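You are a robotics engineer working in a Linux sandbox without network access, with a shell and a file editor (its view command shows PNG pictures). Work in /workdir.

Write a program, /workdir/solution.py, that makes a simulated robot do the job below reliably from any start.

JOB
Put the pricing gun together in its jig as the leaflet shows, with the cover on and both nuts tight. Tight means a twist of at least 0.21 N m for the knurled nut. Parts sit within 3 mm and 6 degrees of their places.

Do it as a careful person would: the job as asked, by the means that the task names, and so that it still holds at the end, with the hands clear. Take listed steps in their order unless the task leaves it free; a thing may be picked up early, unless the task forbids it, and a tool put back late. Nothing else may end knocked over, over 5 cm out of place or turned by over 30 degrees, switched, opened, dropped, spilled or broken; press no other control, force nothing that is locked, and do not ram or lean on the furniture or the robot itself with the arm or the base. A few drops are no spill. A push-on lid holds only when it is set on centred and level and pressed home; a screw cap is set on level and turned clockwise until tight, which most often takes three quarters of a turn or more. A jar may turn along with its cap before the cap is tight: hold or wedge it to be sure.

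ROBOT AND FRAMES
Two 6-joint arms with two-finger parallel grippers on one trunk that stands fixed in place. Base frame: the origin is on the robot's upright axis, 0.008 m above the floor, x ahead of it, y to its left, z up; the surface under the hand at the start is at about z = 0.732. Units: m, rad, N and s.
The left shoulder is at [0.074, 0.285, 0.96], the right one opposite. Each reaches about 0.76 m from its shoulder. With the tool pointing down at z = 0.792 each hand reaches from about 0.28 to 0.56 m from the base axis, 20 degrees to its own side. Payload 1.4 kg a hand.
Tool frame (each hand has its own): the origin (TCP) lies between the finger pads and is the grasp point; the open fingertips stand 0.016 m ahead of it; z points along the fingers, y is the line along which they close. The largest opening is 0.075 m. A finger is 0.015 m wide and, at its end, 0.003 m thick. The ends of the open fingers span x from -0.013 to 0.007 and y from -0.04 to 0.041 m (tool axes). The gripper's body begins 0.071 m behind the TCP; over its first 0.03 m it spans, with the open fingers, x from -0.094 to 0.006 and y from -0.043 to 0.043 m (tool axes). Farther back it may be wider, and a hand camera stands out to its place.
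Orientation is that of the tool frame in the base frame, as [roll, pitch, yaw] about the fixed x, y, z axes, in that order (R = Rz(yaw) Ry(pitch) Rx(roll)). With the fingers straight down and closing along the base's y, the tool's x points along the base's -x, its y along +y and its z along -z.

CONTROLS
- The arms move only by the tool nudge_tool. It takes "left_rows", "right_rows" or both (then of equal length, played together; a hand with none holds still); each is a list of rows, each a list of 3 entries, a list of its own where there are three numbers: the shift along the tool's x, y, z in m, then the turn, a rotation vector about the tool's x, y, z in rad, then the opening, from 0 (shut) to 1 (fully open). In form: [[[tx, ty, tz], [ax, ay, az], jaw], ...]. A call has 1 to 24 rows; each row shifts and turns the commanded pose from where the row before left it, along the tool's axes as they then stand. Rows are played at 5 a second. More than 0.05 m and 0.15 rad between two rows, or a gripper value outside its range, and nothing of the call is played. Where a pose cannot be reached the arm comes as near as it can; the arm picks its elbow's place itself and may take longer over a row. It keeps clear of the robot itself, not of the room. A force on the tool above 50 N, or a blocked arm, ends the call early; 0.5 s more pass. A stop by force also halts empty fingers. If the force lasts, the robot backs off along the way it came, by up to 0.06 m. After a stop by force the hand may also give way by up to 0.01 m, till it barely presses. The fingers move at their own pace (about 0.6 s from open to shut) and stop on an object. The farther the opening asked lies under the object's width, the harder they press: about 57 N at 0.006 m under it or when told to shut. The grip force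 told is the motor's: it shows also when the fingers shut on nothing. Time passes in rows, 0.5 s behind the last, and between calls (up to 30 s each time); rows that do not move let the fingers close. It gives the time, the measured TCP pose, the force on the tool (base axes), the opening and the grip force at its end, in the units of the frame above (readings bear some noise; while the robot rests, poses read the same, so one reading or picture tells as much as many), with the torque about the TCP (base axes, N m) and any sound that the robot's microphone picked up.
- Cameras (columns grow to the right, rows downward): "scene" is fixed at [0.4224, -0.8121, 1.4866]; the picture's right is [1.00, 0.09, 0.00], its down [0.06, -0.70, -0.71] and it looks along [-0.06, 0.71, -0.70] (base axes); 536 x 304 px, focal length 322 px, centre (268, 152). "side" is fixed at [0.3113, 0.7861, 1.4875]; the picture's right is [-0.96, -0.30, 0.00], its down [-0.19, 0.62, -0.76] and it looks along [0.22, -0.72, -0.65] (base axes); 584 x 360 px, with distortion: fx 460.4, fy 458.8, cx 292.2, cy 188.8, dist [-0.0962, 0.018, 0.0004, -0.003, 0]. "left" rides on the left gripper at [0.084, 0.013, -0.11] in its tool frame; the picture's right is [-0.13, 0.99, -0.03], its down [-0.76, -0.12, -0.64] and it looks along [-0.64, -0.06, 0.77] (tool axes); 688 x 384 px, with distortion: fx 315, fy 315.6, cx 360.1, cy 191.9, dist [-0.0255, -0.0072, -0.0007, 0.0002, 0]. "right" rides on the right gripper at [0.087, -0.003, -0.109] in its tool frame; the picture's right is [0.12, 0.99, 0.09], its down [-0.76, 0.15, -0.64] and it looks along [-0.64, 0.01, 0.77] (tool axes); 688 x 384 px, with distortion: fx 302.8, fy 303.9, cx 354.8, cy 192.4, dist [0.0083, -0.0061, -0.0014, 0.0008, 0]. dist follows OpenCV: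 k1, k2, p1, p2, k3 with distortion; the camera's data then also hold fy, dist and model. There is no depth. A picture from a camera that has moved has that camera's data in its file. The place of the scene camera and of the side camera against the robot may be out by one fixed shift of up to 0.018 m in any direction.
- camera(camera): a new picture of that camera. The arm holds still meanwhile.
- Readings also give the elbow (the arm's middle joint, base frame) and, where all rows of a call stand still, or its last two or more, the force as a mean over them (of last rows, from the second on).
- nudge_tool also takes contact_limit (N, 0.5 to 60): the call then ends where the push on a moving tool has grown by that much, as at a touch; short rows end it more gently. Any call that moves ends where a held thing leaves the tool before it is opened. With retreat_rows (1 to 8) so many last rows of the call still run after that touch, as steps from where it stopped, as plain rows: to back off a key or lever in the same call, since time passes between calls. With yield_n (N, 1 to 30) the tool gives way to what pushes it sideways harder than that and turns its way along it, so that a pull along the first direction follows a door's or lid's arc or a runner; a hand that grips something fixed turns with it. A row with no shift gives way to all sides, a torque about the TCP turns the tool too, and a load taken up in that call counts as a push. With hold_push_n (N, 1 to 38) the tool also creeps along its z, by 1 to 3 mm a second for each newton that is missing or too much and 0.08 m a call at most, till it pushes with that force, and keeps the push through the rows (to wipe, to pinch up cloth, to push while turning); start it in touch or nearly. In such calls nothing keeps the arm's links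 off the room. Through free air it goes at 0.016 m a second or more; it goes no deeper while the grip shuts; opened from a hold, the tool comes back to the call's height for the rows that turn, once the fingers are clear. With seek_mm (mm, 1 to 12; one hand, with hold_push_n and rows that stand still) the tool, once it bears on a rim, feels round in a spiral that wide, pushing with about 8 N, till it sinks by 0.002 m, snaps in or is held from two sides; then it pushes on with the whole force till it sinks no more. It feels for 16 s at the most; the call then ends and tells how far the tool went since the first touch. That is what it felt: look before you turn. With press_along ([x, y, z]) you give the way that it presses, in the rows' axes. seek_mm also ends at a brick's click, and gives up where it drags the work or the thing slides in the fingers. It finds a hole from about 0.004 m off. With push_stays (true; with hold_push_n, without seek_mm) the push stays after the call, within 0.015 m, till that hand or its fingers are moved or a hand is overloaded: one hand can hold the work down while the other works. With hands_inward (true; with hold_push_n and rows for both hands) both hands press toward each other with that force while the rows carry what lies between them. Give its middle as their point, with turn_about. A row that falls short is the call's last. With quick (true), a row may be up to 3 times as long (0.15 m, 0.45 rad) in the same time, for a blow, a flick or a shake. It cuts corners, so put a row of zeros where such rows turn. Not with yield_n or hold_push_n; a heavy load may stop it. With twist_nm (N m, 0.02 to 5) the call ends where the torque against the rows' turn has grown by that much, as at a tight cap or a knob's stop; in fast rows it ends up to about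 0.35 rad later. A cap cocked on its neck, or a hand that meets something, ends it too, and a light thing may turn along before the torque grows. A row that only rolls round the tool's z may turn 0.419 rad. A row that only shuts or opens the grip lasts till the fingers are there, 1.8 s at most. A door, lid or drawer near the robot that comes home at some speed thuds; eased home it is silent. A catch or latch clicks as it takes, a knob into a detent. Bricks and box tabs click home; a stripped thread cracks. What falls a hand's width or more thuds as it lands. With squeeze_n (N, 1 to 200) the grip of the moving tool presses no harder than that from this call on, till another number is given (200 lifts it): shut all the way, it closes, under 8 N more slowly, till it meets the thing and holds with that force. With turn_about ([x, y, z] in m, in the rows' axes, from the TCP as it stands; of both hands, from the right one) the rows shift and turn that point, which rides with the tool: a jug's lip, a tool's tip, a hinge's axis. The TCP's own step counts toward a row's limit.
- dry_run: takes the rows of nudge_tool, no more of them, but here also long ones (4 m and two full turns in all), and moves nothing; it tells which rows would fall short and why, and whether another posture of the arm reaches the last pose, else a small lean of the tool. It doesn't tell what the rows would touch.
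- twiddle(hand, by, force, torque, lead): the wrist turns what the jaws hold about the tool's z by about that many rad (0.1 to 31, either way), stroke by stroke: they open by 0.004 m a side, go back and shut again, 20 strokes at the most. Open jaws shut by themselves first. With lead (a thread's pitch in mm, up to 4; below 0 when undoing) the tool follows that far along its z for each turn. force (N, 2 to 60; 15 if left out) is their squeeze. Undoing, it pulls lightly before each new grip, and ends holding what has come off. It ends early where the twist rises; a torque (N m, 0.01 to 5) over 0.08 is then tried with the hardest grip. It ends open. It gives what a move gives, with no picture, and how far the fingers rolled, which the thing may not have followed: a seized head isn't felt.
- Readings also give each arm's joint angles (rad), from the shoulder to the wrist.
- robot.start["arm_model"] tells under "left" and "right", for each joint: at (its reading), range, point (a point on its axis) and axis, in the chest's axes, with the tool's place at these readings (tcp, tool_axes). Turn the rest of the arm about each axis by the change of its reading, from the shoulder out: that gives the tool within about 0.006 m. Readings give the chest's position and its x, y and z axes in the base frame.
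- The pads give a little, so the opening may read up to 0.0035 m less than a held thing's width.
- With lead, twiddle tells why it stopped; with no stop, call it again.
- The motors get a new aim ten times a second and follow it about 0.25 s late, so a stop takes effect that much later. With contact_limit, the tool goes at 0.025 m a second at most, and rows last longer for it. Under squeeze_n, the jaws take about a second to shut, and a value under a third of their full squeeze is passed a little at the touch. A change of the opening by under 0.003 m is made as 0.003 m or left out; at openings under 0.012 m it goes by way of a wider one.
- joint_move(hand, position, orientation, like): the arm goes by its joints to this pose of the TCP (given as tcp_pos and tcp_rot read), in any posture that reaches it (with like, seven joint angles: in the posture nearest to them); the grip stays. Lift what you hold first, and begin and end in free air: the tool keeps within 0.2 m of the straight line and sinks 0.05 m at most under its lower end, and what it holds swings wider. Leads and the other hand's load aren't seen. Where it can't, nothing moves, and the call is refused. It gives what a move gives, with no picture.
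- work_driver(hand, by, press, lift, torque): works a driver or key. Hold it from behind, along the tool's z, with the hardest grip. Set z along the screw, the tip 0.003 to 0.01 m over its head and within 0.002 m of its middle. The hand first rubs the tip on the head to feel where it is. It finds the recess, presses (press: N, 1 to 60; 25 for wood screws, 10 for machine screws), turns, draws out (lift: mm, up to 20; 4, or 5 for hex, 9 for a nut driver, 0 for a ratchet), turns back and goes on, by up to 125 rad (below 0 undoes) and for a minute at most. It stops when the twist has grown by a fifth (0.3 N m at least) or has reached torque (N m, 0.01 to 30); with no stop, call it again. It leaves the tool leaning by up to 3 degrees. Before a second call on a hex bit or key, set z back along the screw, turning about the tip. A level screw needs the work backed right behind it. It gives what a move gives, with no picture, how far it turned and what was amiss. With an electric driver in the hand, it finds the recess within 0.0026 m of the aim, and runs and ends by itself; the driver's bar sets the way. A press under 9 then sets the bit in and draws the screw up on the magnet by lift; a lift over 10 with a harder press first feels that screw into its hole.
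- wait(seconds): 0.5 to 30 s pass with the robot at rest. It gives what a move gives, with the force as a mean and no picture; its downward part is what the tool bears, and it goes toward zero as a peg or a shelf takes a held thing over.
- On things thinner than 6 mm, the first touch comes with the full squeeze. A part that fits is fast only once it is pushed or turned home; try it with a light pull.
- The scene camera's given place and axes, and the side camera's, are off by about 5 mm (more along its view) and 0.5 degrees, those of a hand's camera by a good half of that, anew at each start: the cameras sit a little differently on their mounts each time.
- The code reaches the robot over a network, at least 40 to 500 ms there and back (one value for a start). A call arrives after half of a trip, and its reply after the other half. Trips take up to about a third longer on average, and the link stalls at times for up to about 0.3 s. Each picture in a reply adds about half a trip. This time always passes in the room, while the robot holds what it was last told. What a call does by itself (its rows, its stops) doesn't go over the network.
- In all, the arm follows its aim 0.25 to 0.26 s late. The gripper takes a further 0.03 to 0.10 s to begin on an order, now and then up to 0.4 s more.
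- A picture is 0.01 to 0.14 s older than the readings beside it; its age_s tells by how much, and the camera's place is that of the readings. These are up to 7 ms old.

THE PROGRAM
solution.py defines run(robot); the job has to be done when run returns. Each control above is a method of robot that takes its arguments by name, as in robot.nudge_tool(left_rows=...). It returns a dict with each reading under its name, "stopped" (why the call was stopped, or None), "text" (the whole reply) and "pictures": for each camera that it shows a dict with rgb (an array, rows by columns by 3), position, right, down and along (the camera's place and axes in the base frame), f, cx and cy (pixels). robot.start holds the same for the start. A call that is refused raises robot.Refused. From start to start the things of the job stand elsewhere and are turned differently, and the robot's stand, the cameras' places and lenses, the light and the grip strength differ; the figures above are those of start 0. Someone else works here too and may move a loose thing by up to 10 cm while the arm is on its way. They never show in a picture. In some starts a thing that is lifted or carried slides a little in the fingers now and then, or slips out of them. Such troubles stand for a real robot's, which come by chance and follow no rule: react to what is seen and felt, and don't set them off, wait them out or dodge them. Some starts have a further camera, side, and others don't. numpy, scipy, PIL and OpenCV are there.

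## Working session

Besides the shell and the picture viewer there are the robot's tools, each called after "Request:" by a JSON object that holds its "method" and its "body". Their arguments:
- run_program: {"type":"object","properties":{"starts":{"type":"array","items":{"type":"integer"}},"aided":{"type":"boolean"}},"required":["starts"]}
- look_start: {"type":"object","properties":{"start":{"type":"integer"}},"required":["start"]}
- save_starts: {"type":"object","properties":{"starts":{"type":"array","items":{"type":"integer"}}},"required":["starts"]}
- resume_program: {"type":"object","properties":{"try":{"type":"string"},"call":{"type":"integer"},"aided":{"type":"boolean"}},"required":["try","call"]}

Start 0 reads:
time: 0.0
left_tcp_pos: [0.2726, 0.0235, 0.956]
left_tcp_rot: [-3.14, 0.007, 3.14]
left_contact_force: [-0.5, -0.6, 0.7]
left_torque: [-0.01, -0.03, 0.03]
left_opening: 0.0751
left_finger_force: 0.1
left_joint angles: [0.824, 0.405, 0.0, 1.431, 1.3, 1.574, 0.822]
left_elbow: [0.144, 0.2089, 1.2031]
right_tcp_pos: [0.2879, -0.2701, 0.9903]
right_tcp_rot: [3.136, 0.002, 3.14]
right_contact_force: [-0.1, -0.1, 0.1]
right_torque: [0.04, -0.02, -0.02]
right_opening: 0.0751
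right_finger_force: 0.0
right_joint angles: [0.106, 0.002, 0.0, 1.782, 1.354, 1.566, 0.106]
right_elbow: [0.0809, -0.2979, 1.224]
chest position: [-0.0, -0.0, 0.96]
chest axes: [[1.0, 0.0, 0.0], [0.0, 1.0, 0.0], [0.0, 0.0, 1.0]]
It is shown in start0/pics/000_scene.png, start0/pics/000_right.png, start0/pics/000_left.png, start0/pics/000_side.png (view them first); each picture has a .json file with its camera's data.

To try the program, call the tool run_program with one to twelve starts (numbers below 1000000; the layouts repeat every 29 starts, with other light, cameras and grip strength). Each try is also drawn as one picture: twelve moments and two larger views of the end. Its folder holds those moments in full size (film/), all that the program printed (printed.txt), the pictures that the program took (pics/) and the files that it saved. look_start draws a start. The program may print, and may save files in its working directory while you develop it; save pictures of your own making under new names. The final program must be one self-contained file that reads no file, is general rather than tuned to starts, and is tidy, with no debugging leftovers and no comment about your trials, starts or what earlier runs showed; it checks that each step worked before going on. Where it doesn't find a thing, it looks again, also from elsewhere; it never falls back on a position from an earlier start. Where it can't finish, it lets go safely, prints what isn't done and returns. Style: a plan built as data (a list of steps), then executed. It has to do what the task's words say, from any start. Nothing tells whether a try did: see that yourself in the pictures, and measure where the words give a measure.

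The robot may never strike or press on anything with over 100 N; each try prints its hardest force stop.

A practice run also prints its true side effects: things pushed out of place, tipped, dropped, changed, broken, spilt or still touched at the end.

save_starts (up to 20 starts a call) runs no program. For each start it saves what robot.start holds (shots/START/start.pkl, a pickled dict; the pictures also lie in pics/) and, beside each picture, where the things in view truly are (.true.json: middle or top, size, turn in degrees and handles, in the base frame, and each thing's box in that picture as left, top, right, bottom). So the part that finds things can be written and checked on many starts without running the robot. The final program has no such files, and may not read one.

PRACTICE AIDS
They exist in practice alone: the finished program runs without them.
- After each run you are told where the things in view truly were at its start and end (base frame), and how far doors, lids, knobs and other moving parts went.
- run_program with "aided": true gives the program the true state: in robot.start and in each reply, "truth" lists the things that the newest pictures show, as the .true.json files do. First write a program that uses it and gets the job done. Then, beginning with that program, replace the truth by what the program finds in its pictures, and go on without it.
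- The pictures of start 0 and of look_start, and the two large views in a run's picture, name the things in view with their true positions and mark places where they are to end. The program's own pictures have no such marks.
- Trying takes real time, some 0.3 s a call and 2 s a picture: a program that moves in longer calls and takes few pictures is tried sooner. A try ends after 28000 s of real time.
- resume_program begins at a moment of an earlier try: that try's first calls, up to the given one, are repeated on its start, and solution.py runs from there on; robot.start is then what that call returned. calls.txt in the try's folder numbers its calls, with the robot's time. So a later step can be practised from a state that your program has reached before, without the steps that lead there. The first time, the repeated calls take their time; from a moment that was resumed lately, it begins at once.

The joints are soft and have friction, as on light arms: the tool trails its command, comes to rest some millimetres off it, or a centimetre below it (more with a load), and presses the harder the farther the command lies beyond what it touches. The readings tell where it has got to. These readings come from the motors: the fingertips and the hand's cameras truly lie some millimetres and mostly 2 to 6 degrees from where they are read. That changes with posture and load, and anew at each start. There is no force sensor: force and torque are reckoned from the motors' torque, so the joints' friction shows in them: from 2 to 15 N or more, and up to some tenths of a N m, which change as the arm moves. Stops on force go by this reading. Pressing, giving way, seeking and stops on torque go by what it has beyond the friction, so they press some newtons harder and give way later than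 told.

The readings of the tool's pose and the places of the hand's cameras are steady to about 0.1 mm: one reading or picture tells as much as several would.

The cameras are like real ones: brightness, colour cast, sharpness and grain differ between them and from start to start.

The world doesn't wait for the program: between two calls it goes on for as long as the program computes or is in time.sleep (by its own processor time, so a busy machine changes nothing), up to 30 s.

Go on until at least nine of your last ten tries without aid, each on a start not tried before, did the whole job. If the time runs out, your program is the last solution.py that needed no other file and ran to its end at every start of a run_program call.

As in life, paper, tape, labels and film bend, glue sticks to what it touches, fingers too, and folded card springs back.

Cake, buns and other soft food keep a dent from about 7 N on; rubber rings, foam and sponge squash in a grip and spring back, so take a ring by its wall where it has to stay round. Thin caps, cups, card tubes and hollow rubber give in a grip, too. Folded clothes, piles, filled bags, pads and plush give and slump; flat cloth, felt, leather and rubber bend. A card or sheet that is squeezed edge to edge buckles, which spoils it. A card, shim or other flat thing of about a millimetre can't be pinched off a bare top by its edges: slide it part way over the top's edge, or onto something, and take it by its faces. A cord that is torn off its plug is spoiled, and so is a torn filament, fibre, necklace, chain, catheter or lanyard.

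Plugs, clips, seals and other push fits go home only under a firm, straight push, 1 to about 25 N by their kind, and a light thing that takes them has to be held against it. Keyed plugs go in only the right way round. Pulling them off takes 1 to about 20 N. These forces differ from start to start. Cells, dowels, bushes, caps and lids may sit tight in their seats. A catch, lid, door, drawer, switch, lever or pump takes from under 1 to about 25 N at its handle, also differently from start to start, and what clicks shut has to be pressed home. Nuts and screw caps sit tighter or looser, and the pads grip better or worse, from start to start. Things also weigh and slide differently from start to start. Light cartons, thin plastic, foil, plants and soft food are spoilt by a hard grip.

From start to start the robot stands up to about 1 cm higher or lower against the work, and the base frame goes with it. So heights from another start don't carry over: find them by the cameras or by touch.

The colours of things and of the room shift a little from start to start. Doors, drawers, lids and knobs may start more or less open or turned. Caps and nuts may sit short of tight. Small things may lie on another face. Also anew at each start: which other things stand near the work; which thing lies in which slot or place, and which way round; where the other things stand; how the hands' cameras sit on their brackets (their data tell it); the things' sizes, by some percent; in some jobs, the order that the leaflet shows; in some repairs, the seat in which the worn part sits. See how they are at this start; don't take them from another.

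```bash
cd /workdir && ls -laR . | head -60 && cat start0/pics/*.json && nproc && free -g && python3 -c "import cv2, scipy, numpy; print(cv2.__version__, scipy.__version__, numpy.__version__)"; pip list 2>/dev/null
```

```text
.:
total 16
drwxr-xr-x  4 agent agent 4096 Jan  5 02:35 .
drwxr-xr-x 22 root  root  4096 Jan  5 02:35 ..
drwxr-xr-x  2 agent agent 4096 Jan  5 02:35 pics
drwxr-xr-x  3 agent agent 4096 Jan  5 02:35 start0

./pics:
total 8
drwxr-xr-x 2 agent agent 4096 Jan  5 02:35 .
drwxr-xr-x 4 agent agent 4096 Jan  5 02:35 ..

./start0:
total 12
drwxr-xr-x 3 agent agent 4096 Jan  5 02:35 .
drwxr-xr-x 4 agent agent 4096 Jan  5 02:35 ..
drwxr-xr-x 2 agent agent 4096 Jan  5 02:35 pics

./start0/pics:
total 1192
drwxr-xr-x 2 agent agent   4096 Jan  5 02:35 .
drwxr-xr-x 3 agent agent   4096 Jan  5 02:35 ..
-rw-r--r-- 1 agent agent    279 Jan  1  1970 000_left.json
-rw-r--r-- 1 agent agent 359594 Jan  1  1970 000_left.png
-rw-r--r-- 1 agent agent    278 Jan  1  1970 000_right.json
-rw-r--r-- 1 agent agent 305672 Jan  1  1970 000_right.png
-rw-r--r-- 1 agent agent    198 Jan  1  1970 000_scene.json
-rw-r--r-- 1 agent agent 239438 Jan  1  1970 000_scene.png
-rw-r--r-- 1 agent agent    275 Jan  1  1970 000_side.json
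-rw-r--r-- 1 agent agent 286290 Jan  1  1970 000_side.png
{"position": [0.1878, 0.0365, 1.0655], "right": [0.1284, 0.9913, 0.0287], "down": [0.7573, -0.1167, 0.6426], "along": [0.6403, -0.0608, -0.7656], "f": 315.0, "cx": 360.1, "cy": 191.9, "fy": 315.6, "dist": [-0.0255, -0.0072, -0.0007, 0.0002, 0], "model": "radial", "age_s": 0.029}{"position": [0.2012, -0.2745, 1.0994], "right": [-0.1217, 0.9887, -0.0875], "down": [0.7562, 0.1495, 0.6371], "along": [0.643, 0.0114, -0.7658], "f": 302.8, "cx": 354.8, "cy": 192.4, "fy": 303.9, "dist": [0.0083, -0.0061, -0.0014, 0.0008, 0], "model": "radial", "age_s": 0.043}{"position": [0.4224, -0.8121, 1.4866], "right": [0.9962, 0.0867, 0.0], "down": [0.0606, -0.6967, -0.7148], "along": [-0.0619, 0.7121, -0.6994], "f": 321.9, "cx": 268.0, "cy": 152.0, "age_s": 0.039}{"position": [0.3113, 0.7861, 1.4875], "right": [-0.9552, -0.2959, 0.0], "down": [-0.1934, 0.6243, -0.7568], "along": [0.224, -0.7229, -0.6536], "f": 460.4, "cx": 292.2, "cy": 188.8, "fy": 458.8, "dist": [-0.0962, 0.018, 0.0004, -0.003, 0], "model": "radial", "age_s": 0.013}2
               total        used        free      shared  buff/cache   available
Mem:               3           0           3           0           0           3
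Swap:              0           0           0
4.12.0 1.16.1 2.3.5
```

View /workdir/start0/pics/000_scene.png

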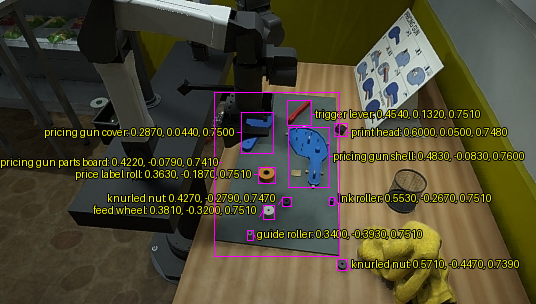

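View /workdir/start0/pics/000_right.png

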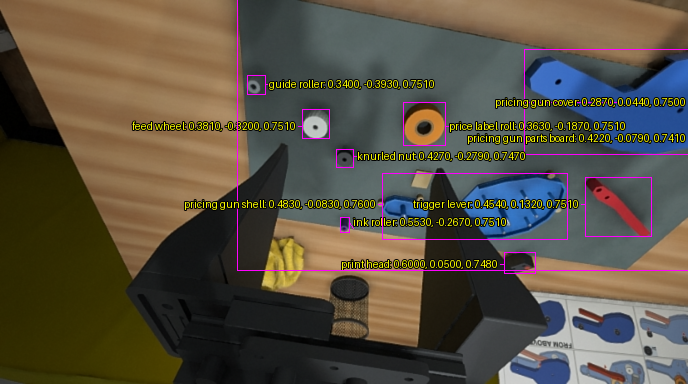

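View /workdir/start0/pics/000_left.png

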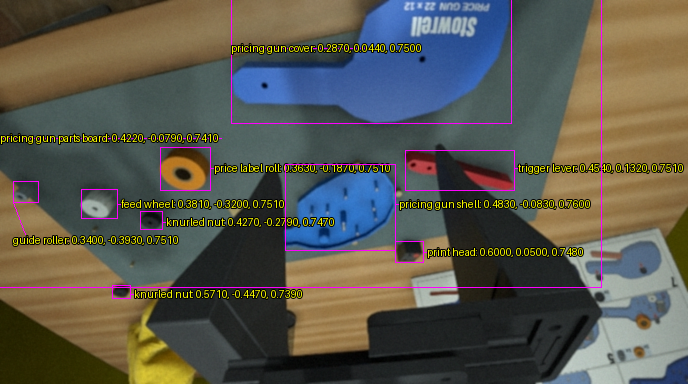

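View /workdir/start0/pics/000_side.png

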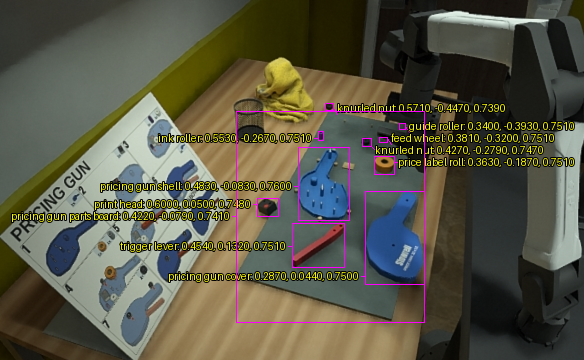

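Request:
{"method": "save_starts", "body": {"starts": [0,1,2,3,4,5,6,7,8,9,10,11,12,13,14,15,16,17,18,19]}}

```text
shots/0: start.pkl, pics/000_scene.true.json, pics/000_right.true.json, pics/000_left.true.json, pics/000_side.true.json
shots/1: start.pkl, pics/000_scene.true.json, pics/000_right.true.json, pics/000_left.true.json, pics/000_side.true.json
shots/2: start.pkl, pics/000_scene.true.json, pics/000_right.true.json, pics/000_left.true.json, pics/000_side.true.json
shots/3: start.pkl, pics/000_scene.true.json, pics/000_right.true.json, pics/000_left.true.json, pics/000_side.true.json
shots/4: start.pkl, pics/000_scene.true.json, pics/000_right.true.json, pics/000_left.true.json, pics/000_side.true.json
shots/5: start.pkl, pics/000_scene.true.json, pics/000_right.true.json, pics/000_left.true.json, pics/000_side.true.json
shots/6: start.pkl, pics/000_scene.true.json, pics/000_right.true.json, pics/000_left.true.json, pics/000_side.true.json
shots/7: start.pkl, pics/000_scene.true.json, pics/000_right.true.json, pics/000_left.true.json, pics/000_side.true.json
shots/8: start.pkl, pics/000_scene.true.json, pics/000_right.true.json, pics/000_left.true.json, pics/000_side.true.json
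shots/9: start.pkl, pics/000_scene.true.json, pics/000_right.true.json, pics/000_left.true.json, pics/000_side.true.json
shots/10: start.pkl, pics/000_scene.true.json, pics/000_right.true.json, pics/000_left.true.json, pics/000_side.true.json
shots/11: start.pkl, pics/000_scene.true.json, pics/000_right.true.json, pics/000_left.true.json, pics/000_side.true.json
shots/12: start.pkl, pics/000_scene.true.json, pics/000_right.true.json, pics/000_left.true.json, pics/000_side.true.json
shots/13: start.pkl, pics/000_scene.true.json, pics/000_right.true.json, pics/000_left.true.json, pics/000_side.true.json
shots/14: start.pkl, pics/000_scene.true.json, pics/000_right.true.json, pics/000_left.true.json, pics/000_side.true.json
shots/15: start.pkl, pics/000_scene.true.json, pics/000_right.true.json, pics/000_left.true.json, pics/000_side.true.json
shots/16: start.pkl, pics/000_scene.true.json, pics/000_right.true.json, pics/000_left.true.json, pics/000_side.true.json
shots/17: start.pkl, pics/000_scene.true.json, pics/000_right.true.json, pics/000_left.true.json, pics/000_side.true.json
shots/18: start.pkl, pics/000_scene.true.json, pics/000_right.true.json, pics/000_left.true.json, pics/000_side.true.json
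shots/19: start.pkl, pics/000_scene.true.json, pics/000_right.true.json, pics/000_left.true.json, pics/000_side.true.json
```

Request:
{"method": "look_start", "body": {"start": 1}}

```text
time: 0.0
left_tcp_pos: [0.3234, 0.0858, 0.9641]
left_tcp_rot: [3.138, 0.0, 3.141]
left_contact_force: [0.9, -0.7, -0.7]
left_torque: [0.01, 0.02, 0.0]
left_opening: 0.075
left_finger_force: 0.1
left_joint angles: [0.609, 0.401, 0.0, 1.405, 1.339, 1.574, 0.609]
left_elbow: [0.161, 0.2289, 1.2029]
right_tcp_pos: [0.3474, -0.1868, 0.9641]
right_tcp_rot: [3.136, -0.003, -3.14]
right_contact_force: [0.9, 0.0, 0.8]
right_torque: [-0.01, -0.04, -0.01]
right_opening: 0.075
right_finger_force: 0.0
right_joint angles: [0.326, 0.302, 0.0, 1.539, 1.302, 1.566, 0.325]
right_elbow: [0.1528, -0.2679, 1.2121]
chest position: [-0.0001, 0.0001, 0.9601]
chest axes: [[1.0, -0.0002, 0.0], [0.0002, 1.0, 0.0], [0.0, 0.0, 1.0]]
pictures: runs/002_start1/pics/000_scene.png, runs/002_start1/pics/000_right.png, runs/002_start1/pics/000_left.png, runs/002_start1/pics/000_side.png
```

Request:
{"method": "save_starts", "body": {"starts": [20,21,22,23,24,25,26,27,28,29,30,31]}}

```text
shots/20: start.pkl, pics/000_scene.true.json, pics/000_right.true.json, pics/000_left.true.json, pics/000_side.true.json
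shots/21: start.pkl, pics/000_scene.true.json, pics/000_right.true.json, pics/000_left.true.json, pics/000_side.true.json
shots/22: start.pkl, pics/000_scene.true.json, pics/000_right.true.json, pics/000_left.true.json, pics/000_side.true.json
shots/23: start.pkl, pics/000_scene.true.json, pics/000_right.true.json, pics/000_left.true.json, pics/000_side.true.json
shots/24: start.pkl, pics/000_scene.true.json, pics/000_right.true.json, pics/000_left.true.json, pics/000_side.true.json
shots/25: start.pkl, pics/000_scene.true.json, pics/000_right.true.json, pics/000_left.true.json, pics/000_side.true.json
shots/26: start.pkl, pics/000_scene.true.json, pics/000_right.true.json, pics/000_left.true.json, pics/000_side.true.json
shots/27: start.pkl, pics/000_scene.true.json, pics/000_right.true.json, pics/000_left.true.json, pics/000_side.true.json
shots/28: start.pkl, pics/000_scene.true.json, pics/000_right.true.json, pics/000_left.true.json, pics/000_side.true.json
shots/29: start.pkl, pics/000_scene.true.json, pics/000_right.true.json, pics/000_left.true.json, pics/000_side.true.json
shots/30: start.pkl, pics/000_scene.true.json, pics/000_right.true.json, pics/000_left.true.json, pics/000_side.true.json
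shots/31: start.pkl, pics/000_scene.true.json, pics/000_right.true.json, pics/000_left.true.json, pics/000_side.true.json
```

```bash
cd /workdir && mkdir -p v && cat > tl.py <<'E'
import json,glob,pickle,numpy as np,cv2
def truth(s):
    out={}
    for f in glob.glob(f'shots/{s}/pics/*.true.json'):
        for t in json.load(open(f))['things']:
            out[(t['name'],tuple(t.get('centre',t.get('top',[]))))]=t
    return list(out.values())
def start(s): return pickle.load(open(f'shots/{s}/start.pkl','rb'))
def sheet(ims,cols,path,scale=1):
    h=max(i.shape[0] for i in ims);w=max(i.shape[1] for i in ims)
    rows=(len(ims)+cols-1)//cols
    S=np.zeros((rows*h,cols*w,3),np.uint8)
    for k,i in enumerate(ims):
        if i.ndim==2: i=cv2.cvtColor(i,cv2.COLOR_GRAY2BGR)
        S[k//cols*h:k//cols*h+i.shape[0],k%cols*w:k%cols*w+i.shape[1]]=i
    if scale!=1:S=cv2.resize(S,None,fx=scale,fy=scale,interpolation=cv2.INTER_CUBIC if scale>1 else cv2.INTER_AREA)
    cv2.imwrite(path,S)
E
python3 -c "
from tl import *
for s in range(32):
    st=start(s)
    print('---',s,st['left_tcp_pos'],st['right_tcp_pos'],list(st['pictures']))
    for t in sorted(truth(s),key=lambda t:t['name']):
        print('  ',t['name'][-14:].ljust(14),t['centre'],t['size'],t['yaw'],t['tilt'],t['foot_top_z'],{k:v for k,v in t.items() if k not in('name','centre','size','yaw','tilt','foot_top_z','box')} or '')
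" > v/truth.txt; head -150 v/truth.txt; python3 -c "
import importlib.metadata as m
print([d.name for d in m.distributions()])"
```

```text
--- 0 [0.2726, 0.0235, 0.956] [0.2879, -0.2701, 0.9903] ['scene', 'right', 'left', 'side']
   feed wheel     [0.381, -0.32, 0.751] [0.031, 0.031, 0.021] -53.0 0 [0.741, 0.762] 
   guide roller   [0.34, -0.393, 0.751] [0.015, 0.015, 0.021] 67.0 0 [0.741, 0.762] 
   ink roller     [0.553, -0.267, 0.751] [0.013, 0.013, 0.021] -139.0 0 [0.741, 0.762] 
   knurled nut    [0.427, -0.279, 0.747] [0.024, 0.024, 0.013] 95.0 0 [0.741, 0.754] 
   knurled nut    [0.571, -0.447, 0.739] [0.024, 0.024, 0.013] 139.0 0 [0.732, 0.745] 
   ice label roll [0.363, -0.187, 0.751] [0.048, 0.047, 0.021] -55.0 0 [0.741, 0.762] 
   cing gun cover [0.287, 0.044, 0.75] [0.255, 0.137, 0.018] -103.0 0 [0.741, 0.759] 
   un parts board [0.422, -0.079, 0.741] [0.674, 0.318, 0.017] -92.0 0 [0.732, 0.749] 
   cing gun shell [0.483, -0.083, 0.76] [0.255, 0.137, 0.039] -92.0 0 [0.741, 0.779] 
   print head     [0.6, 0.05, 0.748] [0.029, 0.035, 0.021] 65.0 16 [0.732, 0.764] 
   trigger lever  [0.454, 0.132, 0.751] [0.15, 0.028, 0.021] 66.0 0 [0.741, 0.762] 
--- 1 [0.3234, 0.0858, 0.9641] [0.3474, -0.1868, 0.9641] ['scene', 'right', 'left', 'side']
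   feed wheel     [0.306, -0.24, 0.761] [0.031, 0.031, 0.021] 8.0 0 [0.75, 0.772] 
   guide roller   [0.45, -0.145, 0.761] [0.016, 0.016, 0.021] -17.0 0 [0.75, 0.772] 
   ink roller     [0.498, -0.317, 0.761] [0.013, 0.013, 0.021] -20.0 0 [0.75, 0.772] 
   knurled nut    [0.377, -0.194, 0.757] [0.024, 0.024, 0.014] 78.0 0 [0.75, 0.764] 
   knurled nut    [0.384, -0.333, 0.749] [0.024, 0.024, 0.014] 145.0 0 [0.742, 0.755] 
   ice label roll [0.459, -0.247, 0.761] [0.049, 0.047, 0.021] -12.0 0 [0.75, 0.772] 
   cing gun cover [0.325, 0.164, 0.76] [0.258, 0.138, 0.018] 67.0 0 [0.75, 0.769] 
   un parts board [0.387, 0.023, 0.75] [0.681, 0.321, 0.018] -95.0 0 [0.742, 0.759] 
   cing gun shell [0.449, 0.016, 0.77] [0.258, 0.138, 0.039] -95.0 0 [0.75, 0.789] 
   print head     [0.557, 0.242, 0.761] [0.029, 0.035, 0.021] 150.0 0 [0.75, 0.772] 
   spray bottle   [0.703, -0.039, 0.877] [0.111, 0.058, 0.27] -21.0 0 [0.742, 1.011] 
   trigger lever  [0.469, 0.289, 0.761] [0.152, 0.029, 0.021] 44.0 0 [0.75, 0.772] 
['opencv-python-headless', 'PyOpenGL', 'scipy', 'pillow', 'fsspec', 'numpy', 'absl-py', 'glfw', 'mujoco', 'etils', 'typing_extensions', 'importlib_resources', 'zipp']Traceback (most recent call last):
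  File "<string>", line 7, in <module>
    print('  ',t['name'][-14:].ljust(14),t['centre'],t['size'],t['yaw'],t['tilt'],t['foot_top_z'],{k:v for k,v in t.items() if k not in('name','centre','size','yaw','tilt','foot_top_z','box')} or '')
                                                     ~^^^^^^^^
KeyError: 'size'
```

```bash
cd /workdir && python3 -c "
from tl import *
sheet([cv2.imread(f'shots/{s}/pics/000_side.png') for s in range(0,12)],3,'v/a.png')
sheet([cv2.imread(f'shots/{s}/pics/000_side.png') for s in range(0,1)],1,'v/b.png',3)
"
```

```text
(no output)
```

View /workdir/v/a.png

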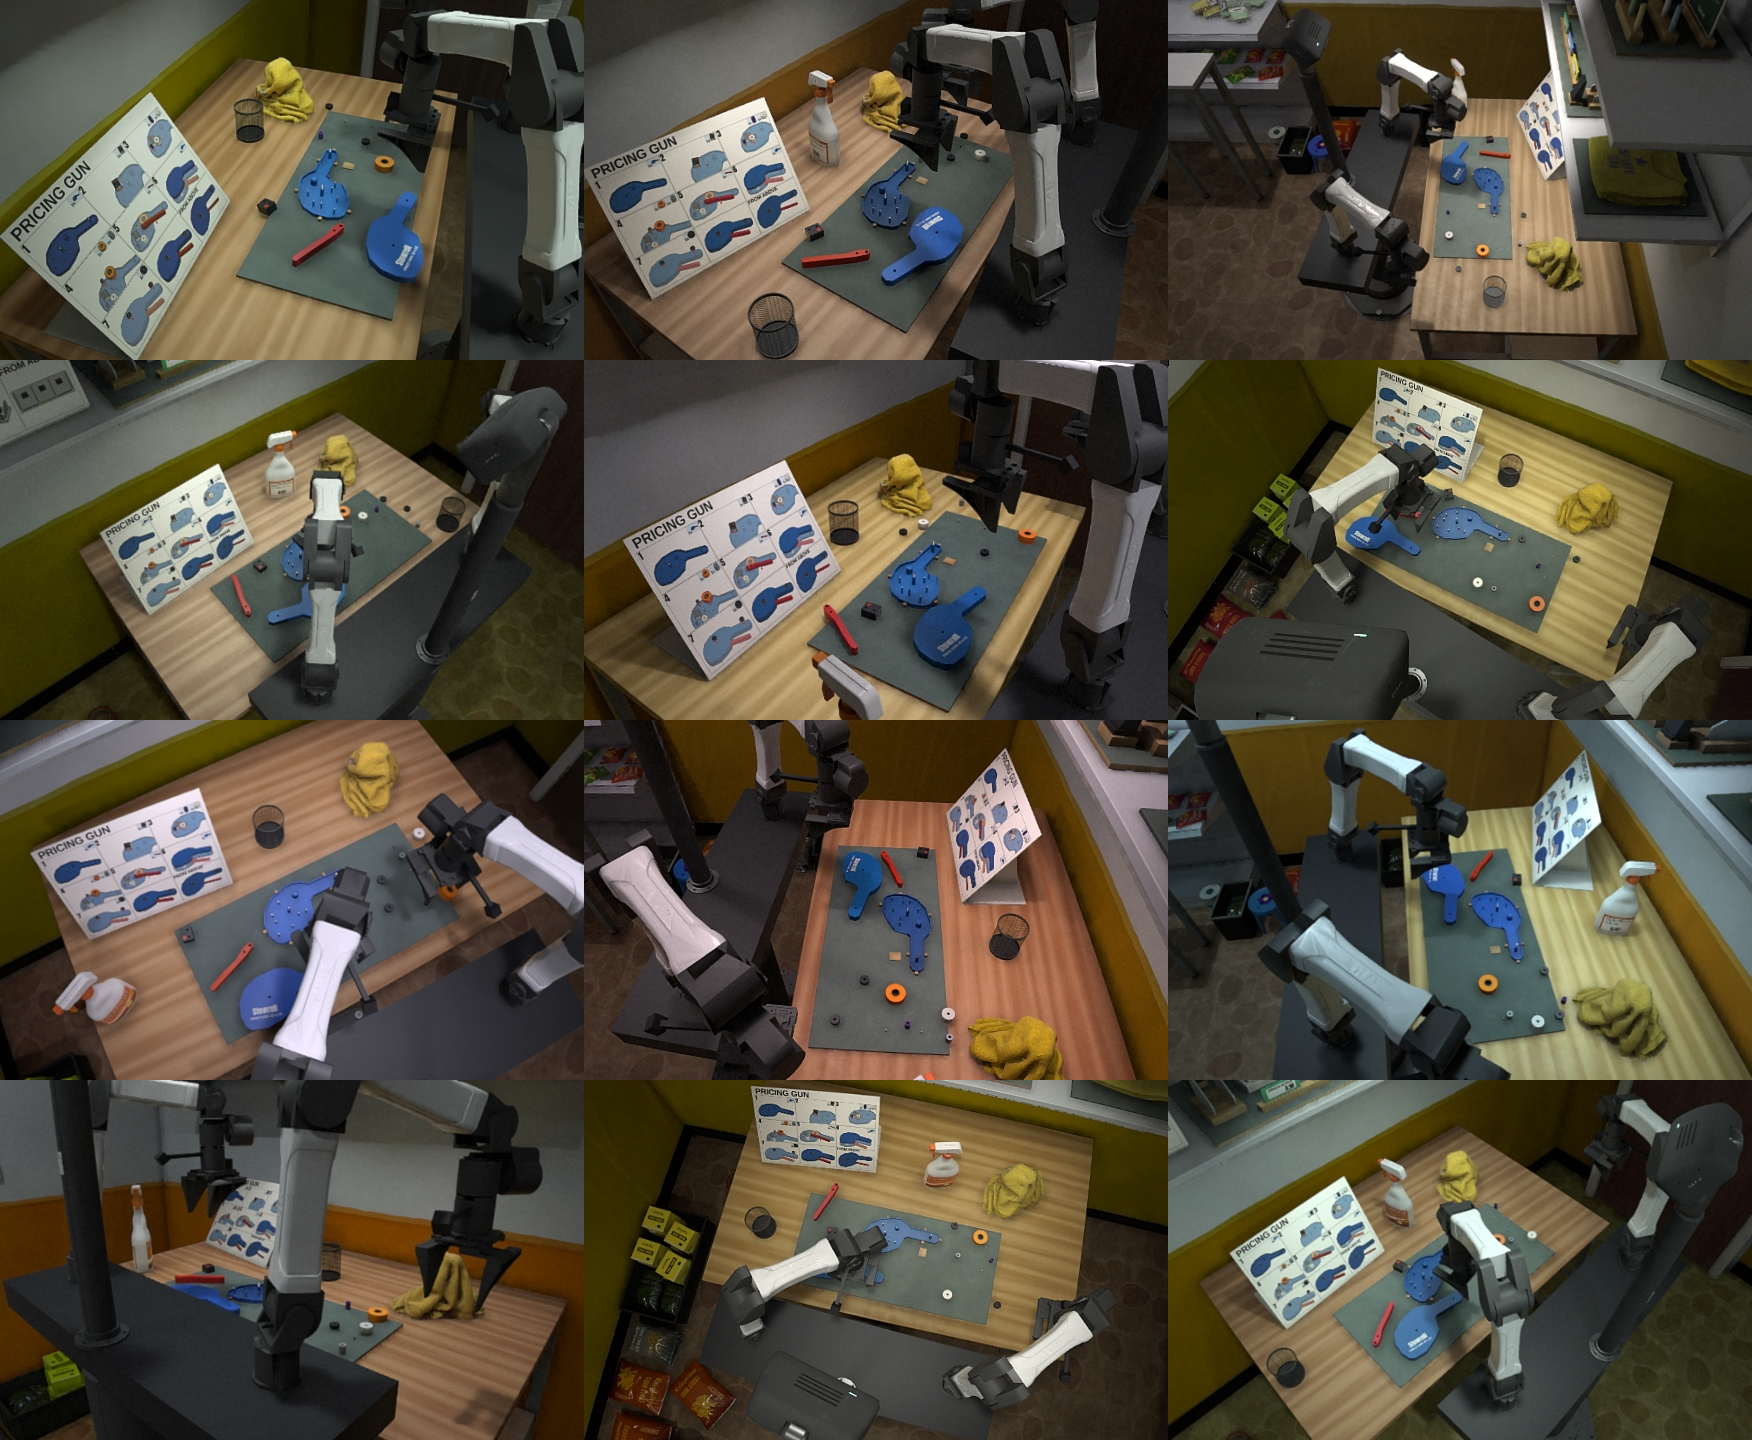

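View /workdir/v/b.png

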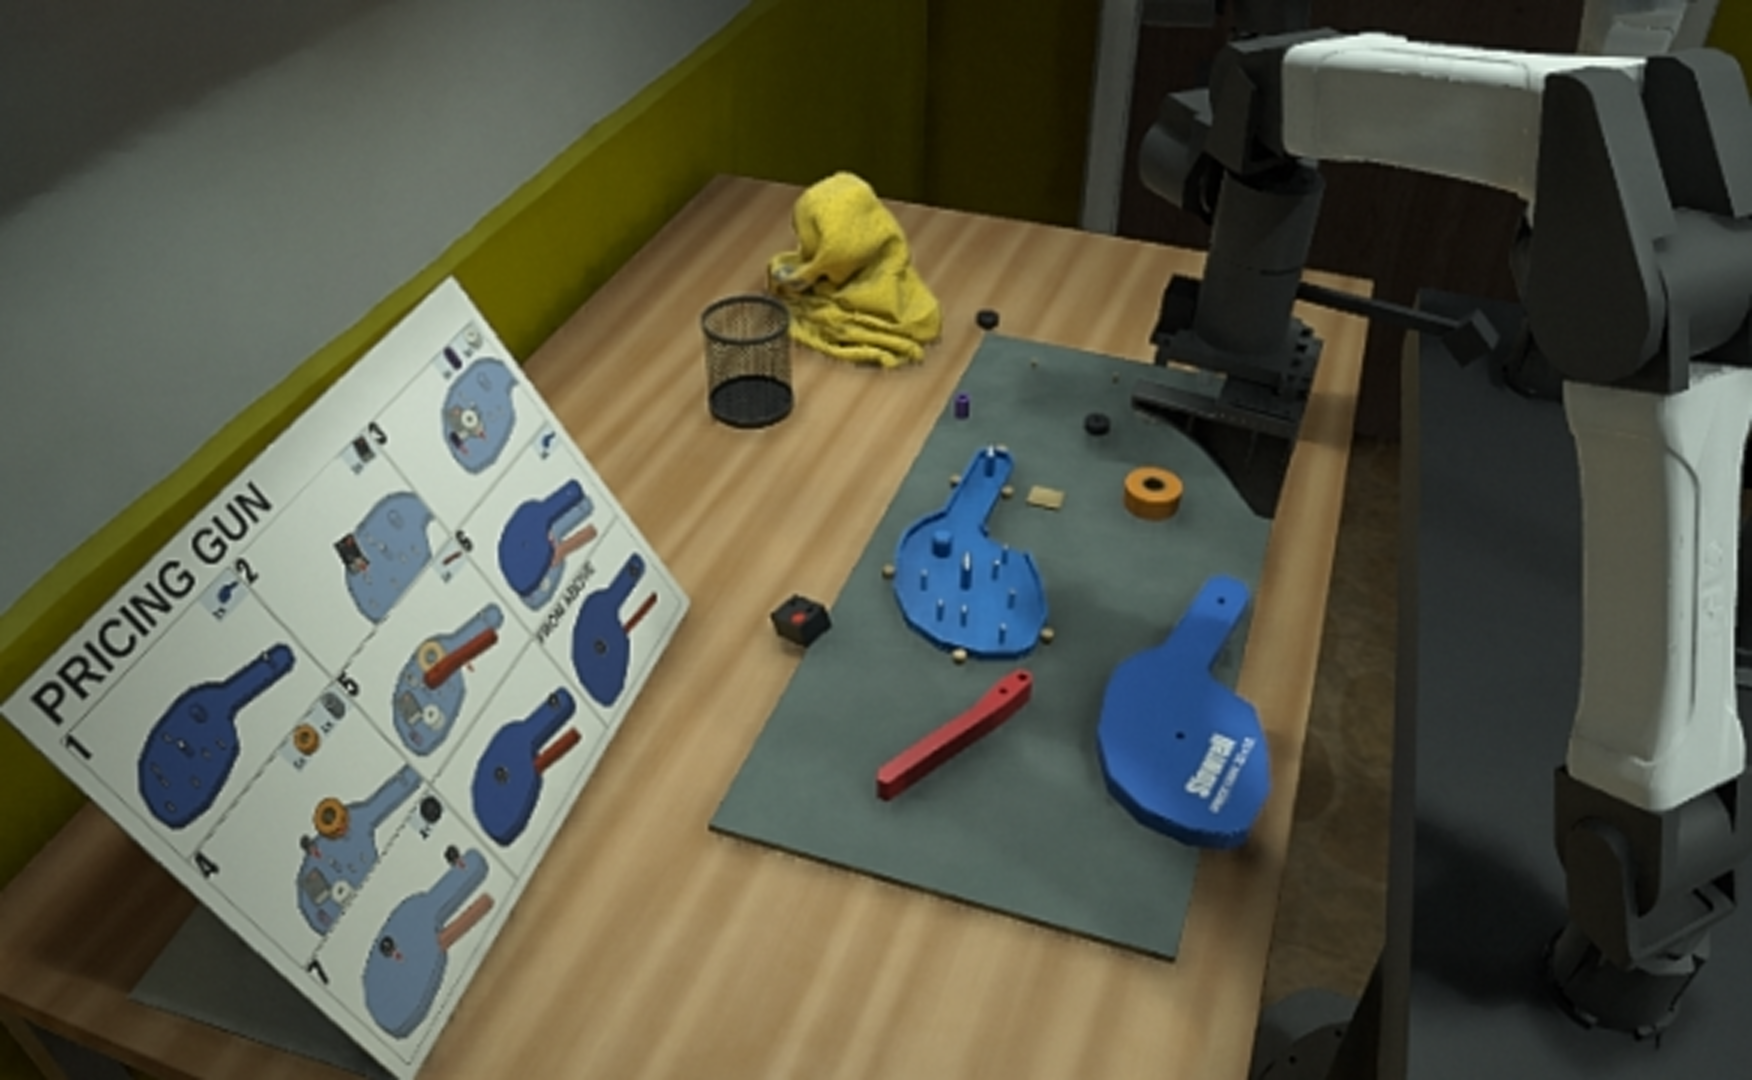

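```bash
cd /workdir && python3 -c "
from tl import *
import collections
D=collections.defaultdict(list)
for s in range(32):
    st=start(s)
    for t in sorted(truth(s),key=lambda t:t['name']):
        D[t['name']].append((s,t))
    print(s,st['left_tcp_pos'],st['right_tcp_pos'],end=' | ')
print()
for n,l in D.items():
    print('==',n,len(l))
    if n in ('pricing gun shell','pricing gun cover','print head','trigger lever'):
        for s,t in l: print(s,*t['centre'],'|',*t['size'],'|',t['yaw'],t['tilt'])
    else:
        c=np.array([t['centre'] for s,t in l if 'centre' in t]); 
        if len(c): print(c.min(0),c.max(0), [(s,t['tilt']) for s,t in l if t.get('tilt')], l[0][1])
"
```

```text
0 [0.2726, 0.0235, 0.956] [0.2879, -0.2701, 0.9903] | 1 [0.3234, 0.0858, 0.9641] [0.3474, -0.1868, 0.9641] | 2 [0.294, 0.1594, 1.0268] [0.2884, -0.4228, 0.9967] | 3 [0.2685, 0.0494, 0.9557] [0.2153, -0.5104, 0.9981] | 4 [0.2892, 0.1662, 1.025] [0.266, -0.4575, 0.9578] | 5 [0.3126, 0.2391, 0.9588] [0.2898, -0.4175, 0.9944] | 6 [0.2671, 0.0557, 0.9882] [0.3172, -0.2333, 0.9596] | 7 [0.2552, 0.0957, 1.0044] [0.2498, -0.4809, 0.9945] | 8 [0.2674, 0.0644, 0.9948] [0.2429, -0.4901, 0.9721] | 9 [0.2946, 0.1573, 1.0006] [0.268, -0.4554, 0.9605] | 10 [0.2656, 0.0564, 0.9673] [0.2302, -0.4946, 1.025] | 11 [0.2963, 0.1526, 0.9666] [0.2692, -0.454, 1.0021] | 12 [0.2751, 0.4496, 0.9702] [0.2498, -0.4749, 0.9695] | 13 [0.2994, 0.1477, 1.003] [0.3077, -0.1285, 0.9644] | 14 [0.2681, 0.055, 0.9733] [0.2968, -0.2592, 1.0234] | 15 [0.3173, 0.107, 0.9647] [0.2508, -0.4793, 0.9927] | 16 [0.2603, 0.0874, 1.0045] [0.2977, -0.1503, 0.9997] | 17 [0.3449, 0.192, 0.9581] [0.257, -0.0897, 1.0124] | 18 [0.2686, 0.0549, 0.9875] [0.3353, -0.2983, 1.0046] | 19 [0.2958, 0.1544, 1.0117] [0.2851, -0.4296, 0.9544] |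 20 [0.3537, 0.1781, 0.9578] [0.3493, -0.1859, 0.9564] | 21 [0.3288, 0.2173, 0.9727] [0.2777, -0.4458, 0.9703] | 22 [0.2935, 0.1608, 0.9929] [0.3419, -0.5057, 0.9539] | 23 [0.2671, 0.0577, 0.9976] [0.3509, -0.2727, 0.965] | 24 [0.2677, 0.0583, 0.9579] [0.345, -0.2778, 0.9572] | 25 [0.3155, 0.1132, 0.9871] [0.2613, -0.4687, 1.0245] | 26 [0.3018, 0.1354, 0.9599] [0.2643, -0.4618, 0.958] | 27 [0.3104, 0.1188, 0.9654] [0.3112, -0.1279, 0.9673] | 28 [0.2578, 0.0886, 1.0163] [0.3222, -0.2313, 0.9707] | 29 [0.2693, 0.0444, 0.9561] [0.2429, -0.5975, 0.9565] | 30 [0.261, 0.0822, 0.9986] [0.3373, -0.2595, 0.9651] | 31 [0.3292, 0.262, 0.9548] [0.2882, -0.4227, 0.9534] | 
== feed wheel 32
[ 0.274 -0.385  0.743] [0.633 0.    0.769] [(14, 30), (26, 26)] {'name': 'feed wheel', 'centre': [0.381, -0.32, 0.751], 'size': [0.031, 0.031, 0.021], 'yaw': -53.0, 'tilt': 0, 'foot_top_z': [0.741, 0.762], 'box': [81, 189, 117, 218]}
== guide roller 32
[ 0.314 -0.393  0.742] [ 0.683 -0.033  0.769] [] {'name': 'guide roller', 'centre': [0.34, -0.393, 0.751], 'size': [0.015, 0.015, 0.021], 'yaw': 67.0, 'tilt': 0, 'foot_top_z': [0.741, 0.762], 'box': [13, 181, 38, 202]}
== ink roller 31
[ 0.292 -0.352  0.743] [ 0.631 -0.01   0.769] [] {'name': 'ink roller', 'centre': [0.553, -0.267, 0.751], 'size': [0.013, 0.013, 0.021], 'yaw': -139.0, 'tilt': 0, 'foot_top_z': [0.741, 0.762]}
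== knurled nut 64
[ 0.278 -0.447  0.738] [0.687 0.029 0.765] [(16, 20)] {'name': 'knurled nut', 'centre': [0.427, -0.279, 0.747], 'size': [0.024, 0.024, 0.013], 'yaw': 95.0, 'tilt': 0, 'foot_top_z': [0.741, 0.754], 'box': [140, 211, 162, 229]}
== price label roll 32
[ 0.294 -0.396  0.748] [ 0.604 -0.133  0.769] [(6, 19), (21, 13), (23, 18), (24, 17)] {'name': 'price label roll', 'centre': [0.363, -0.187, 0.751], 'size': [0.048, 0.047, 0.021], 'yaw': -55.0, 'tilt': 0, 'foot_top_z': [0.741, 0.762], 'box': [160, 147, 210, 190]}
== pricing gun cover 32
0 0.287 0.044 0.75 | 0.255 0.137 0.018 | -103.0 0
1 0.325 0.164 0.76 | 0.258 0.138 0.018 | 67.0 0
2 0.378 0.267 0.75 | 0.247 0.132 0.018 | 72.0 0
3 0.327 0.108 0.749 | 0.258 0.138 0.019 | 72.0 0
4 0.34 0.172 0.755 | 0.25 0.134 0.018 | -97.0 0
5 0.271 0.348 0.754 | 0.257 0.138 0.018 | -89.0 0
6 0.288 0.144 0.755 | 0.254 0.136 0.018 | -106.0 0
7 0.346 0.145 0.753 | 0.255 0.137 0.018 | -98.0 0
8 0.356 0.175 0.768 | 0.264 0.142 0.019 | -100.0 0
9 0.298 0.189 0.757 | 0.245 0.131 0.018 | -93.0 0
10 0.321 0.1 0.758 | 0.249 0.133 0.018 | -104.0 0
11 0.382 0.244 0.761 | 0.263 0.141 0.019 | -99.0 0
12 0.372 0.173 0.765 | 0.256 0.137 0.018 | -100.0 0
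13 0.279 0.084 0.76 | 0.255 0.136 0.018 | -82.0 0
14 0.358 0.226 0.768 | 0.255 0.137 0.018 | 91.0 0
15 0.339 0.283 0.759 | 0.255 0.137 0.018 | -90.0 0
16 0.293 0.192 0.75 | 0.252 0.135 0.018 | -96.0 0
17 0.322 0.222 0.753 | 0.264 0.141 0.019 | -136.0 0
18 0.389 0.088 0.761 | 0.245 0.131 0.018 | -104.0 0
19 0.366 0.339 0.75 | 0.253 0.136 0.018 | -155.0 0
20 0.377 0.132 0.752 | 0.248 0.133 0.018 | -88.0 0
21 0.275 0.25 0.767 | 0.253 0.136 0.018 | -92.0 0
22 0.369 0.273 0.75 | 0.248 0.133 0.018 | -88.0 0
23 0.334 0.105 0.76 | 0.254 0.136 0.018 | -88.0 0
24 0.306 0.094 0.752 | 0.26 0.139 0.019 | -91.0 0
25 0.321 0.196 0.756 | 0.247 0.133 0.018 | -96.0 0
26 0.359 0.165 0.755 | 0.253 0.135 0.018 | -110.0 0
27 0.332 0.19 0.759 | 0.247 0.132 0.018 | -104.0 0
28 0.288 0.286 0.766 | 0.249 0.133 0.018 | 98.0 0
29 0.287 0.044 0.75 | 0.255 0.137 0.018 | -103.0 0
30 0.325 0.164 0.76 | 0.258 0.138 0.018 | 67.0 0
31 0.378 0.267 0.75 | 0.247 0.132 0.018 | 72.0 0
== pricing gun parts board 31
[ 0.356 -0.079  0.74 ] [0.468 0.125 0.758] [] {'name': 'pricing gun parts board', 'centre': [0.422, -0.079, 0.741], 'size': [0.674, 0.318, 0.017], 'yaw': -92.0, 'tilt': 0, 'foot_top_z': [0.732, 0.749], 'box': [-8, -16, 601, 287]}
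== pricing gun shell 31
0 0.483 -0.083 0.76 | 0.255 0.137 0.039 | -92.0 0
1 0.449 0.016 0.77 | 0.258 0.138 0.039 | -95.0 0
2 0.527 0.13 0.76 | 0.247 0.132 0.037 | -83.0 0
3 0.457 -0.037 0.759 | 0.258 0.138 0.039 | -89.0 0
4 0.497 0.063 0.765 | 0.25 0.134 0.038 | -84.0 0
5 0.461 0.117 0.764 | 0.257 0.138 0.039 | -84.0 0
6 0.482 0.005 0.765 | 0.254 0.136 0.038 | -88.0 0
7 0.504 -0.002 0.763 | 0.255 0.137 0.039 | -85.0 0
8 0.507 0.013 0.778 | 0.264 0.142 0.04 | -92.0 0
9 0.44 0.066 0.767 | 0.245 0.131 0.037 | -89.0 0
10 0.465 -0.046 0.768 | 0.249 0.133 0.038 | -88.0 0
11 0.519 0.095 0.772 | 0.263 0.141 0.04 | -91.0 0
13 0.466 -0.001 0.77 | 0.255 0.136 0.038 | -87.0 0
14 0.484 -0.024 0.778 | 0.255 0.137 0.039 | -97.0 0
15 0.517 0.019 0.769 | 0.255 0.137 0.039 | -88.0 0
16 0.416 0.036 0.76 | 0.252 0.135 0.038 | -96.0 0
17 0.449 0.057 0.764 | 0.264 0.141 0.04 | -97.0 0
18 0.522 -0.035 0.771 | 0.245 0.131 0.037 | -95.0 0
19 0.525 0.081 0.76 | 0.253 0.136 0.038 | -94.0 0
20 0.528 0.022 0.762 | 0.248 0.133 0.037 | -85.0 0
21 0.45 0.12 0.777 | 0.253 0.136 0.038 | -89.0 0
22 0.504 0.111 0.76 | 0.248 0.133 0.037 | -90.0 0
23 0.477 0.021 0.77 | 0.254 0.136 0.038 | -93.0 0
24 0.448 -0.055 0.762 | 0.26 0.139 0.039 | -91.0 0
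25 0.454 0.048 0.766 | 0.247 0.133 0.037 | -94.0 0
26 0.525 0.077 0.765 | 0.253 0.135 0.038 | -91.0 0
27 0.471 0.049 0.769 | 0.247 0.132 0.037 | -94.0 0
28 0.454 0.049 0.776 | 0.249 0.133 0.038 | -95.0 0
29 0.483 -0.083 0.76 | 0.255 0.137 0.039 | -92.0 0
30 0.449 0.016 0.77 | 0.258 0.138 0.039 | -95.0 0
31 0.527 0.13 0.76 | 0.247 0.132 0.037 | -83.0 0
== print head 32
0 0.6 0.05 0.748 | 0.029 0.035 0.021 | 65.0 16
1 0.557 0.242 0.761 | 0.029 0.035 0.021 | 150.0 0
2 0.496 0.427 0.752 | 0.028 0.034 0.02 | -69.0 0
3 0.515 0.139 0.751 | 0.029 0.035 0.021 | 94.0 0
4 0.507 0.257 0.756 | 0.028 0.034 0.021 | -79.0 0
5 0.535 0.251 0.756 | 0.029 0.035 0.021 | -48.0 0
6 0.535 0.316 0.756 | 0.029 0.035 0.021 | 82.0 0
7 0.533 0.309 0.754 | 0.029 0.035 0.021 | -95.0 0
8 0.607 0.185 0.769 | 0.03 0.036 0.022 | 168.0 0
9 0.473 0.368 0.759 | 0.028 0.033 0.02 | 166.0 0
10 0.428 0.175 0.76 | 0.028 0.034 0.021 | 15.0 0
11 0.609 0.175 0.763 | 0.03 0.036 0.022 | -76.0 0
12 0.588 0.234 0.766 | 0.029 0.035 0.021 | -17.0 0
13 0.474 0.2 0.761 | 0.029 0.035 0.021 | -1.0 0
14 0.572 0.178 0.769 | 0.029 0.035 0.021 | -165.0 0
15 0.569 0.204 0.761 | 0.029 0.035 0.021 | 31.0 0
16 0.543 0.18 0.748 | 0.028 0.034 0.021 | -155.0 15
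17 0.53 0.365 0.755 | 0.03 0.036 0.022 | 140.0 0
18 0.555 0.243 0.762 | 0.028 0.033 0.02 | 97.0 0
19 0.568 0.306 0.751 | 0.029 0.034 0.021 | 168.0 0
20 0.578 0.279 0.753 | 0.028 0.034 0.021 | 20.0 0
21 0.503 0.374 0.769 | 0.029 0.034 0.021 | 107.0 0
22 0.573 0.302 0.751 | 0.028 0.034 0.021 | -125.0 0
23 0.56 0.258 0.761 | 0.029 0.034 0.021 | 119.0 0
24 0.541 0.16 0.754 | 0.029 0.035 0.022 | -15.0 0
25 0.528 0.271 0.758 | 0.028 0.034 0.021 | -8.0 0
26 0.555 0.362 0.756 | 0.029 0.034 0.021 | 139.0 0
27 0.599 0.271 0.757 | 0.028 0.034 0.02 | 135.0 13
28 0.577 0.164 0.759 | 0.028 0.034 0.021 | 15.0 0
29 0.6 0.05 0.748 | 0.029 0.035 0.021 | 66.0 16
30 0.557 0.242 0.761 | 0.029 0.035 0.021 | 150.0 0
31 0.496 0.428 0.752 | 0.028 0.034 0.02 | -69.0 0
== trigger lever 32
0 0.454 0.132 0.751 | 0.15 0.028 0.021 | 66.0 0
1 0.469 0.289 0.761 | 0.152 0.029 0.021 | 44.0 0
2 0.533 0.335 0.752 | 0.145 0.027 0.02 | -174.0 0
3 0.461 0.251 0.751 | 0.152 0.029 0.021 | -11.0 0
4 0.523 0.339 0.756 | 0.147 0.028 0.021 | 163.0 0
5 0.394 0.338 0.756 | 0.152 0.029 0.021 | 118.0 0
6 0.411 0.246 0.756 | 0.15 0.028 0.021 | 121.0 0
7 0.441 0.222 0.754 | 0.15 0.028 0.021 | -56.0 0
8 0.506 0.27 0.769 | 0.156 0.029 0.022 | 57.0 0
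9 0.394 0.311 0.759 | 0.144 0.027 0.02 | -44.0 0
10 0.524 0.225 0.76 | 0.146 0.028 0.021 | 170.0 0
11 0.481 0.351 0.763 | 0.155 0.029 0.022 | -55.0 0
12 0.502 0.248 0.766 | 0.151 0.028 0.021 | 138.0 0
13 0.474 0.301 0.761 | 0.15 0.028 0.021 | -8.0 0
14 0.459 0.217 0.769 | 0.15 0.028 0.021 | -82.0 0
15 0.47 0.265 0.761 | 0.15 0.028 0.021 | 120.0 0
16 0.391 0.298 0.752 | 0.148 0.028 0.021 | 98.0 0
17 0.503 0.231 0.755 | 0.155 0.029 0.022 | 124.0 0
18 0.503 0.198 0.762 | 0.144 0.027 0.02 | 85.0 0
19 0.622 0.384 0.751 | 0.149 0.028 0.021 | 25.0 0
20 0.494 0.237 0.753 | 0.146 0.028 0.021 | -104.0 0
21 0.392 0.384 0.769 | 0.149 0.028 0.021 | -100.0 0
22 0.529 0.415 0.751 | 0.146 0.028 0.021 | 151.0 0
23 0.443 0.258 0.761 | 0.149 0.028 0.021 | -160.0 0
24 0.399 0.215 0.754 | 0.153 0.029 0.022 | 100.0 0
25 0.418 0.303 0.758 | 0.146 0.028 0.021 | -69.0 0
26 0.551 0.262 0.756 | 0.149 0.028 0.021 | -59.0 0
27 0.429 0.296 0.761 | 0.145 0.027 0.02 | -46.0 0
28 0.553 0.278 0.767 | 0.146 0.028 0.021 | -125.0 0
29 0.454 0.132 0.751 | 0.15 0.028 0.021 | 66.0 0
30 0.469 0.289 0.761 | 0.152 0.029 0.021 | 44.0 0
31 0.533 0.335 0.752 | 0.145 0.027 0.02 | -174.0 0
== spray bottle 7
[ 0.309 -0.5    0.868] [0.703 0.647 0.882] [] {'name': 'spray bottle', 'centre': [0.703, -0.039, 0.877], 'size': [0.111, 0.058, 0.27], 'yaw': -21.0, 'tilt': 0, 'foot_top_z': [0.742, 1.011], 'box': [285, 255, 321, 335]}
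== yellow t-shirt 6
[ 0.629 -0.4    0.77 ] [ 0.709 -0.311  0.786] [] {'name': 'yellow t-shirt', 'centre': [0.666, -0.347, 0.779], 'corners': [[0.65, -0.249, 0.749], [0.565, -0.266, 0.75], [0.674, -0.461, 0.752], [0.762, -0.425, 0.748]], 'top_z': 0.878, 'own_corners': [[0.583, -0.329, 0.743], [0.676, -0.32, 0.743], [0.673, -0.449, 0.743], [0.615, -0.267, 0.743]], 'lies_open': 0.17, 'neck': [0.747, -0.424, 0.749], 'box': [100, 233, 201, 340]}
== pen pot 6
[ 0.254 -0.583  0.78 ] [0.606 0.403 0.79 ] [] {'name': 'pen pot', 'centre': [0.606, -0.344, 0.782], 'size': [0.08, 0.08, 0.098], 'yaw': -94.0, 'tilt': 0, 'foot_top_z': [0.733, 0.831], 'box': [22, 258, 121, 337]}
== pricing gun leaflet 2
[0.685 0.379 0.861] [0.739 0.443 0.876] [] {'name': 'pricing gun leaflet', 'centre': [0.685, 0.443, 0.861], 'size': [0.397, 0.182, 0.251], 'yaw': -87.0, 'tilt': 0, 'foot_top_z': [0.736, 0.987], 'box': [359, 197, 697, 393]}
```

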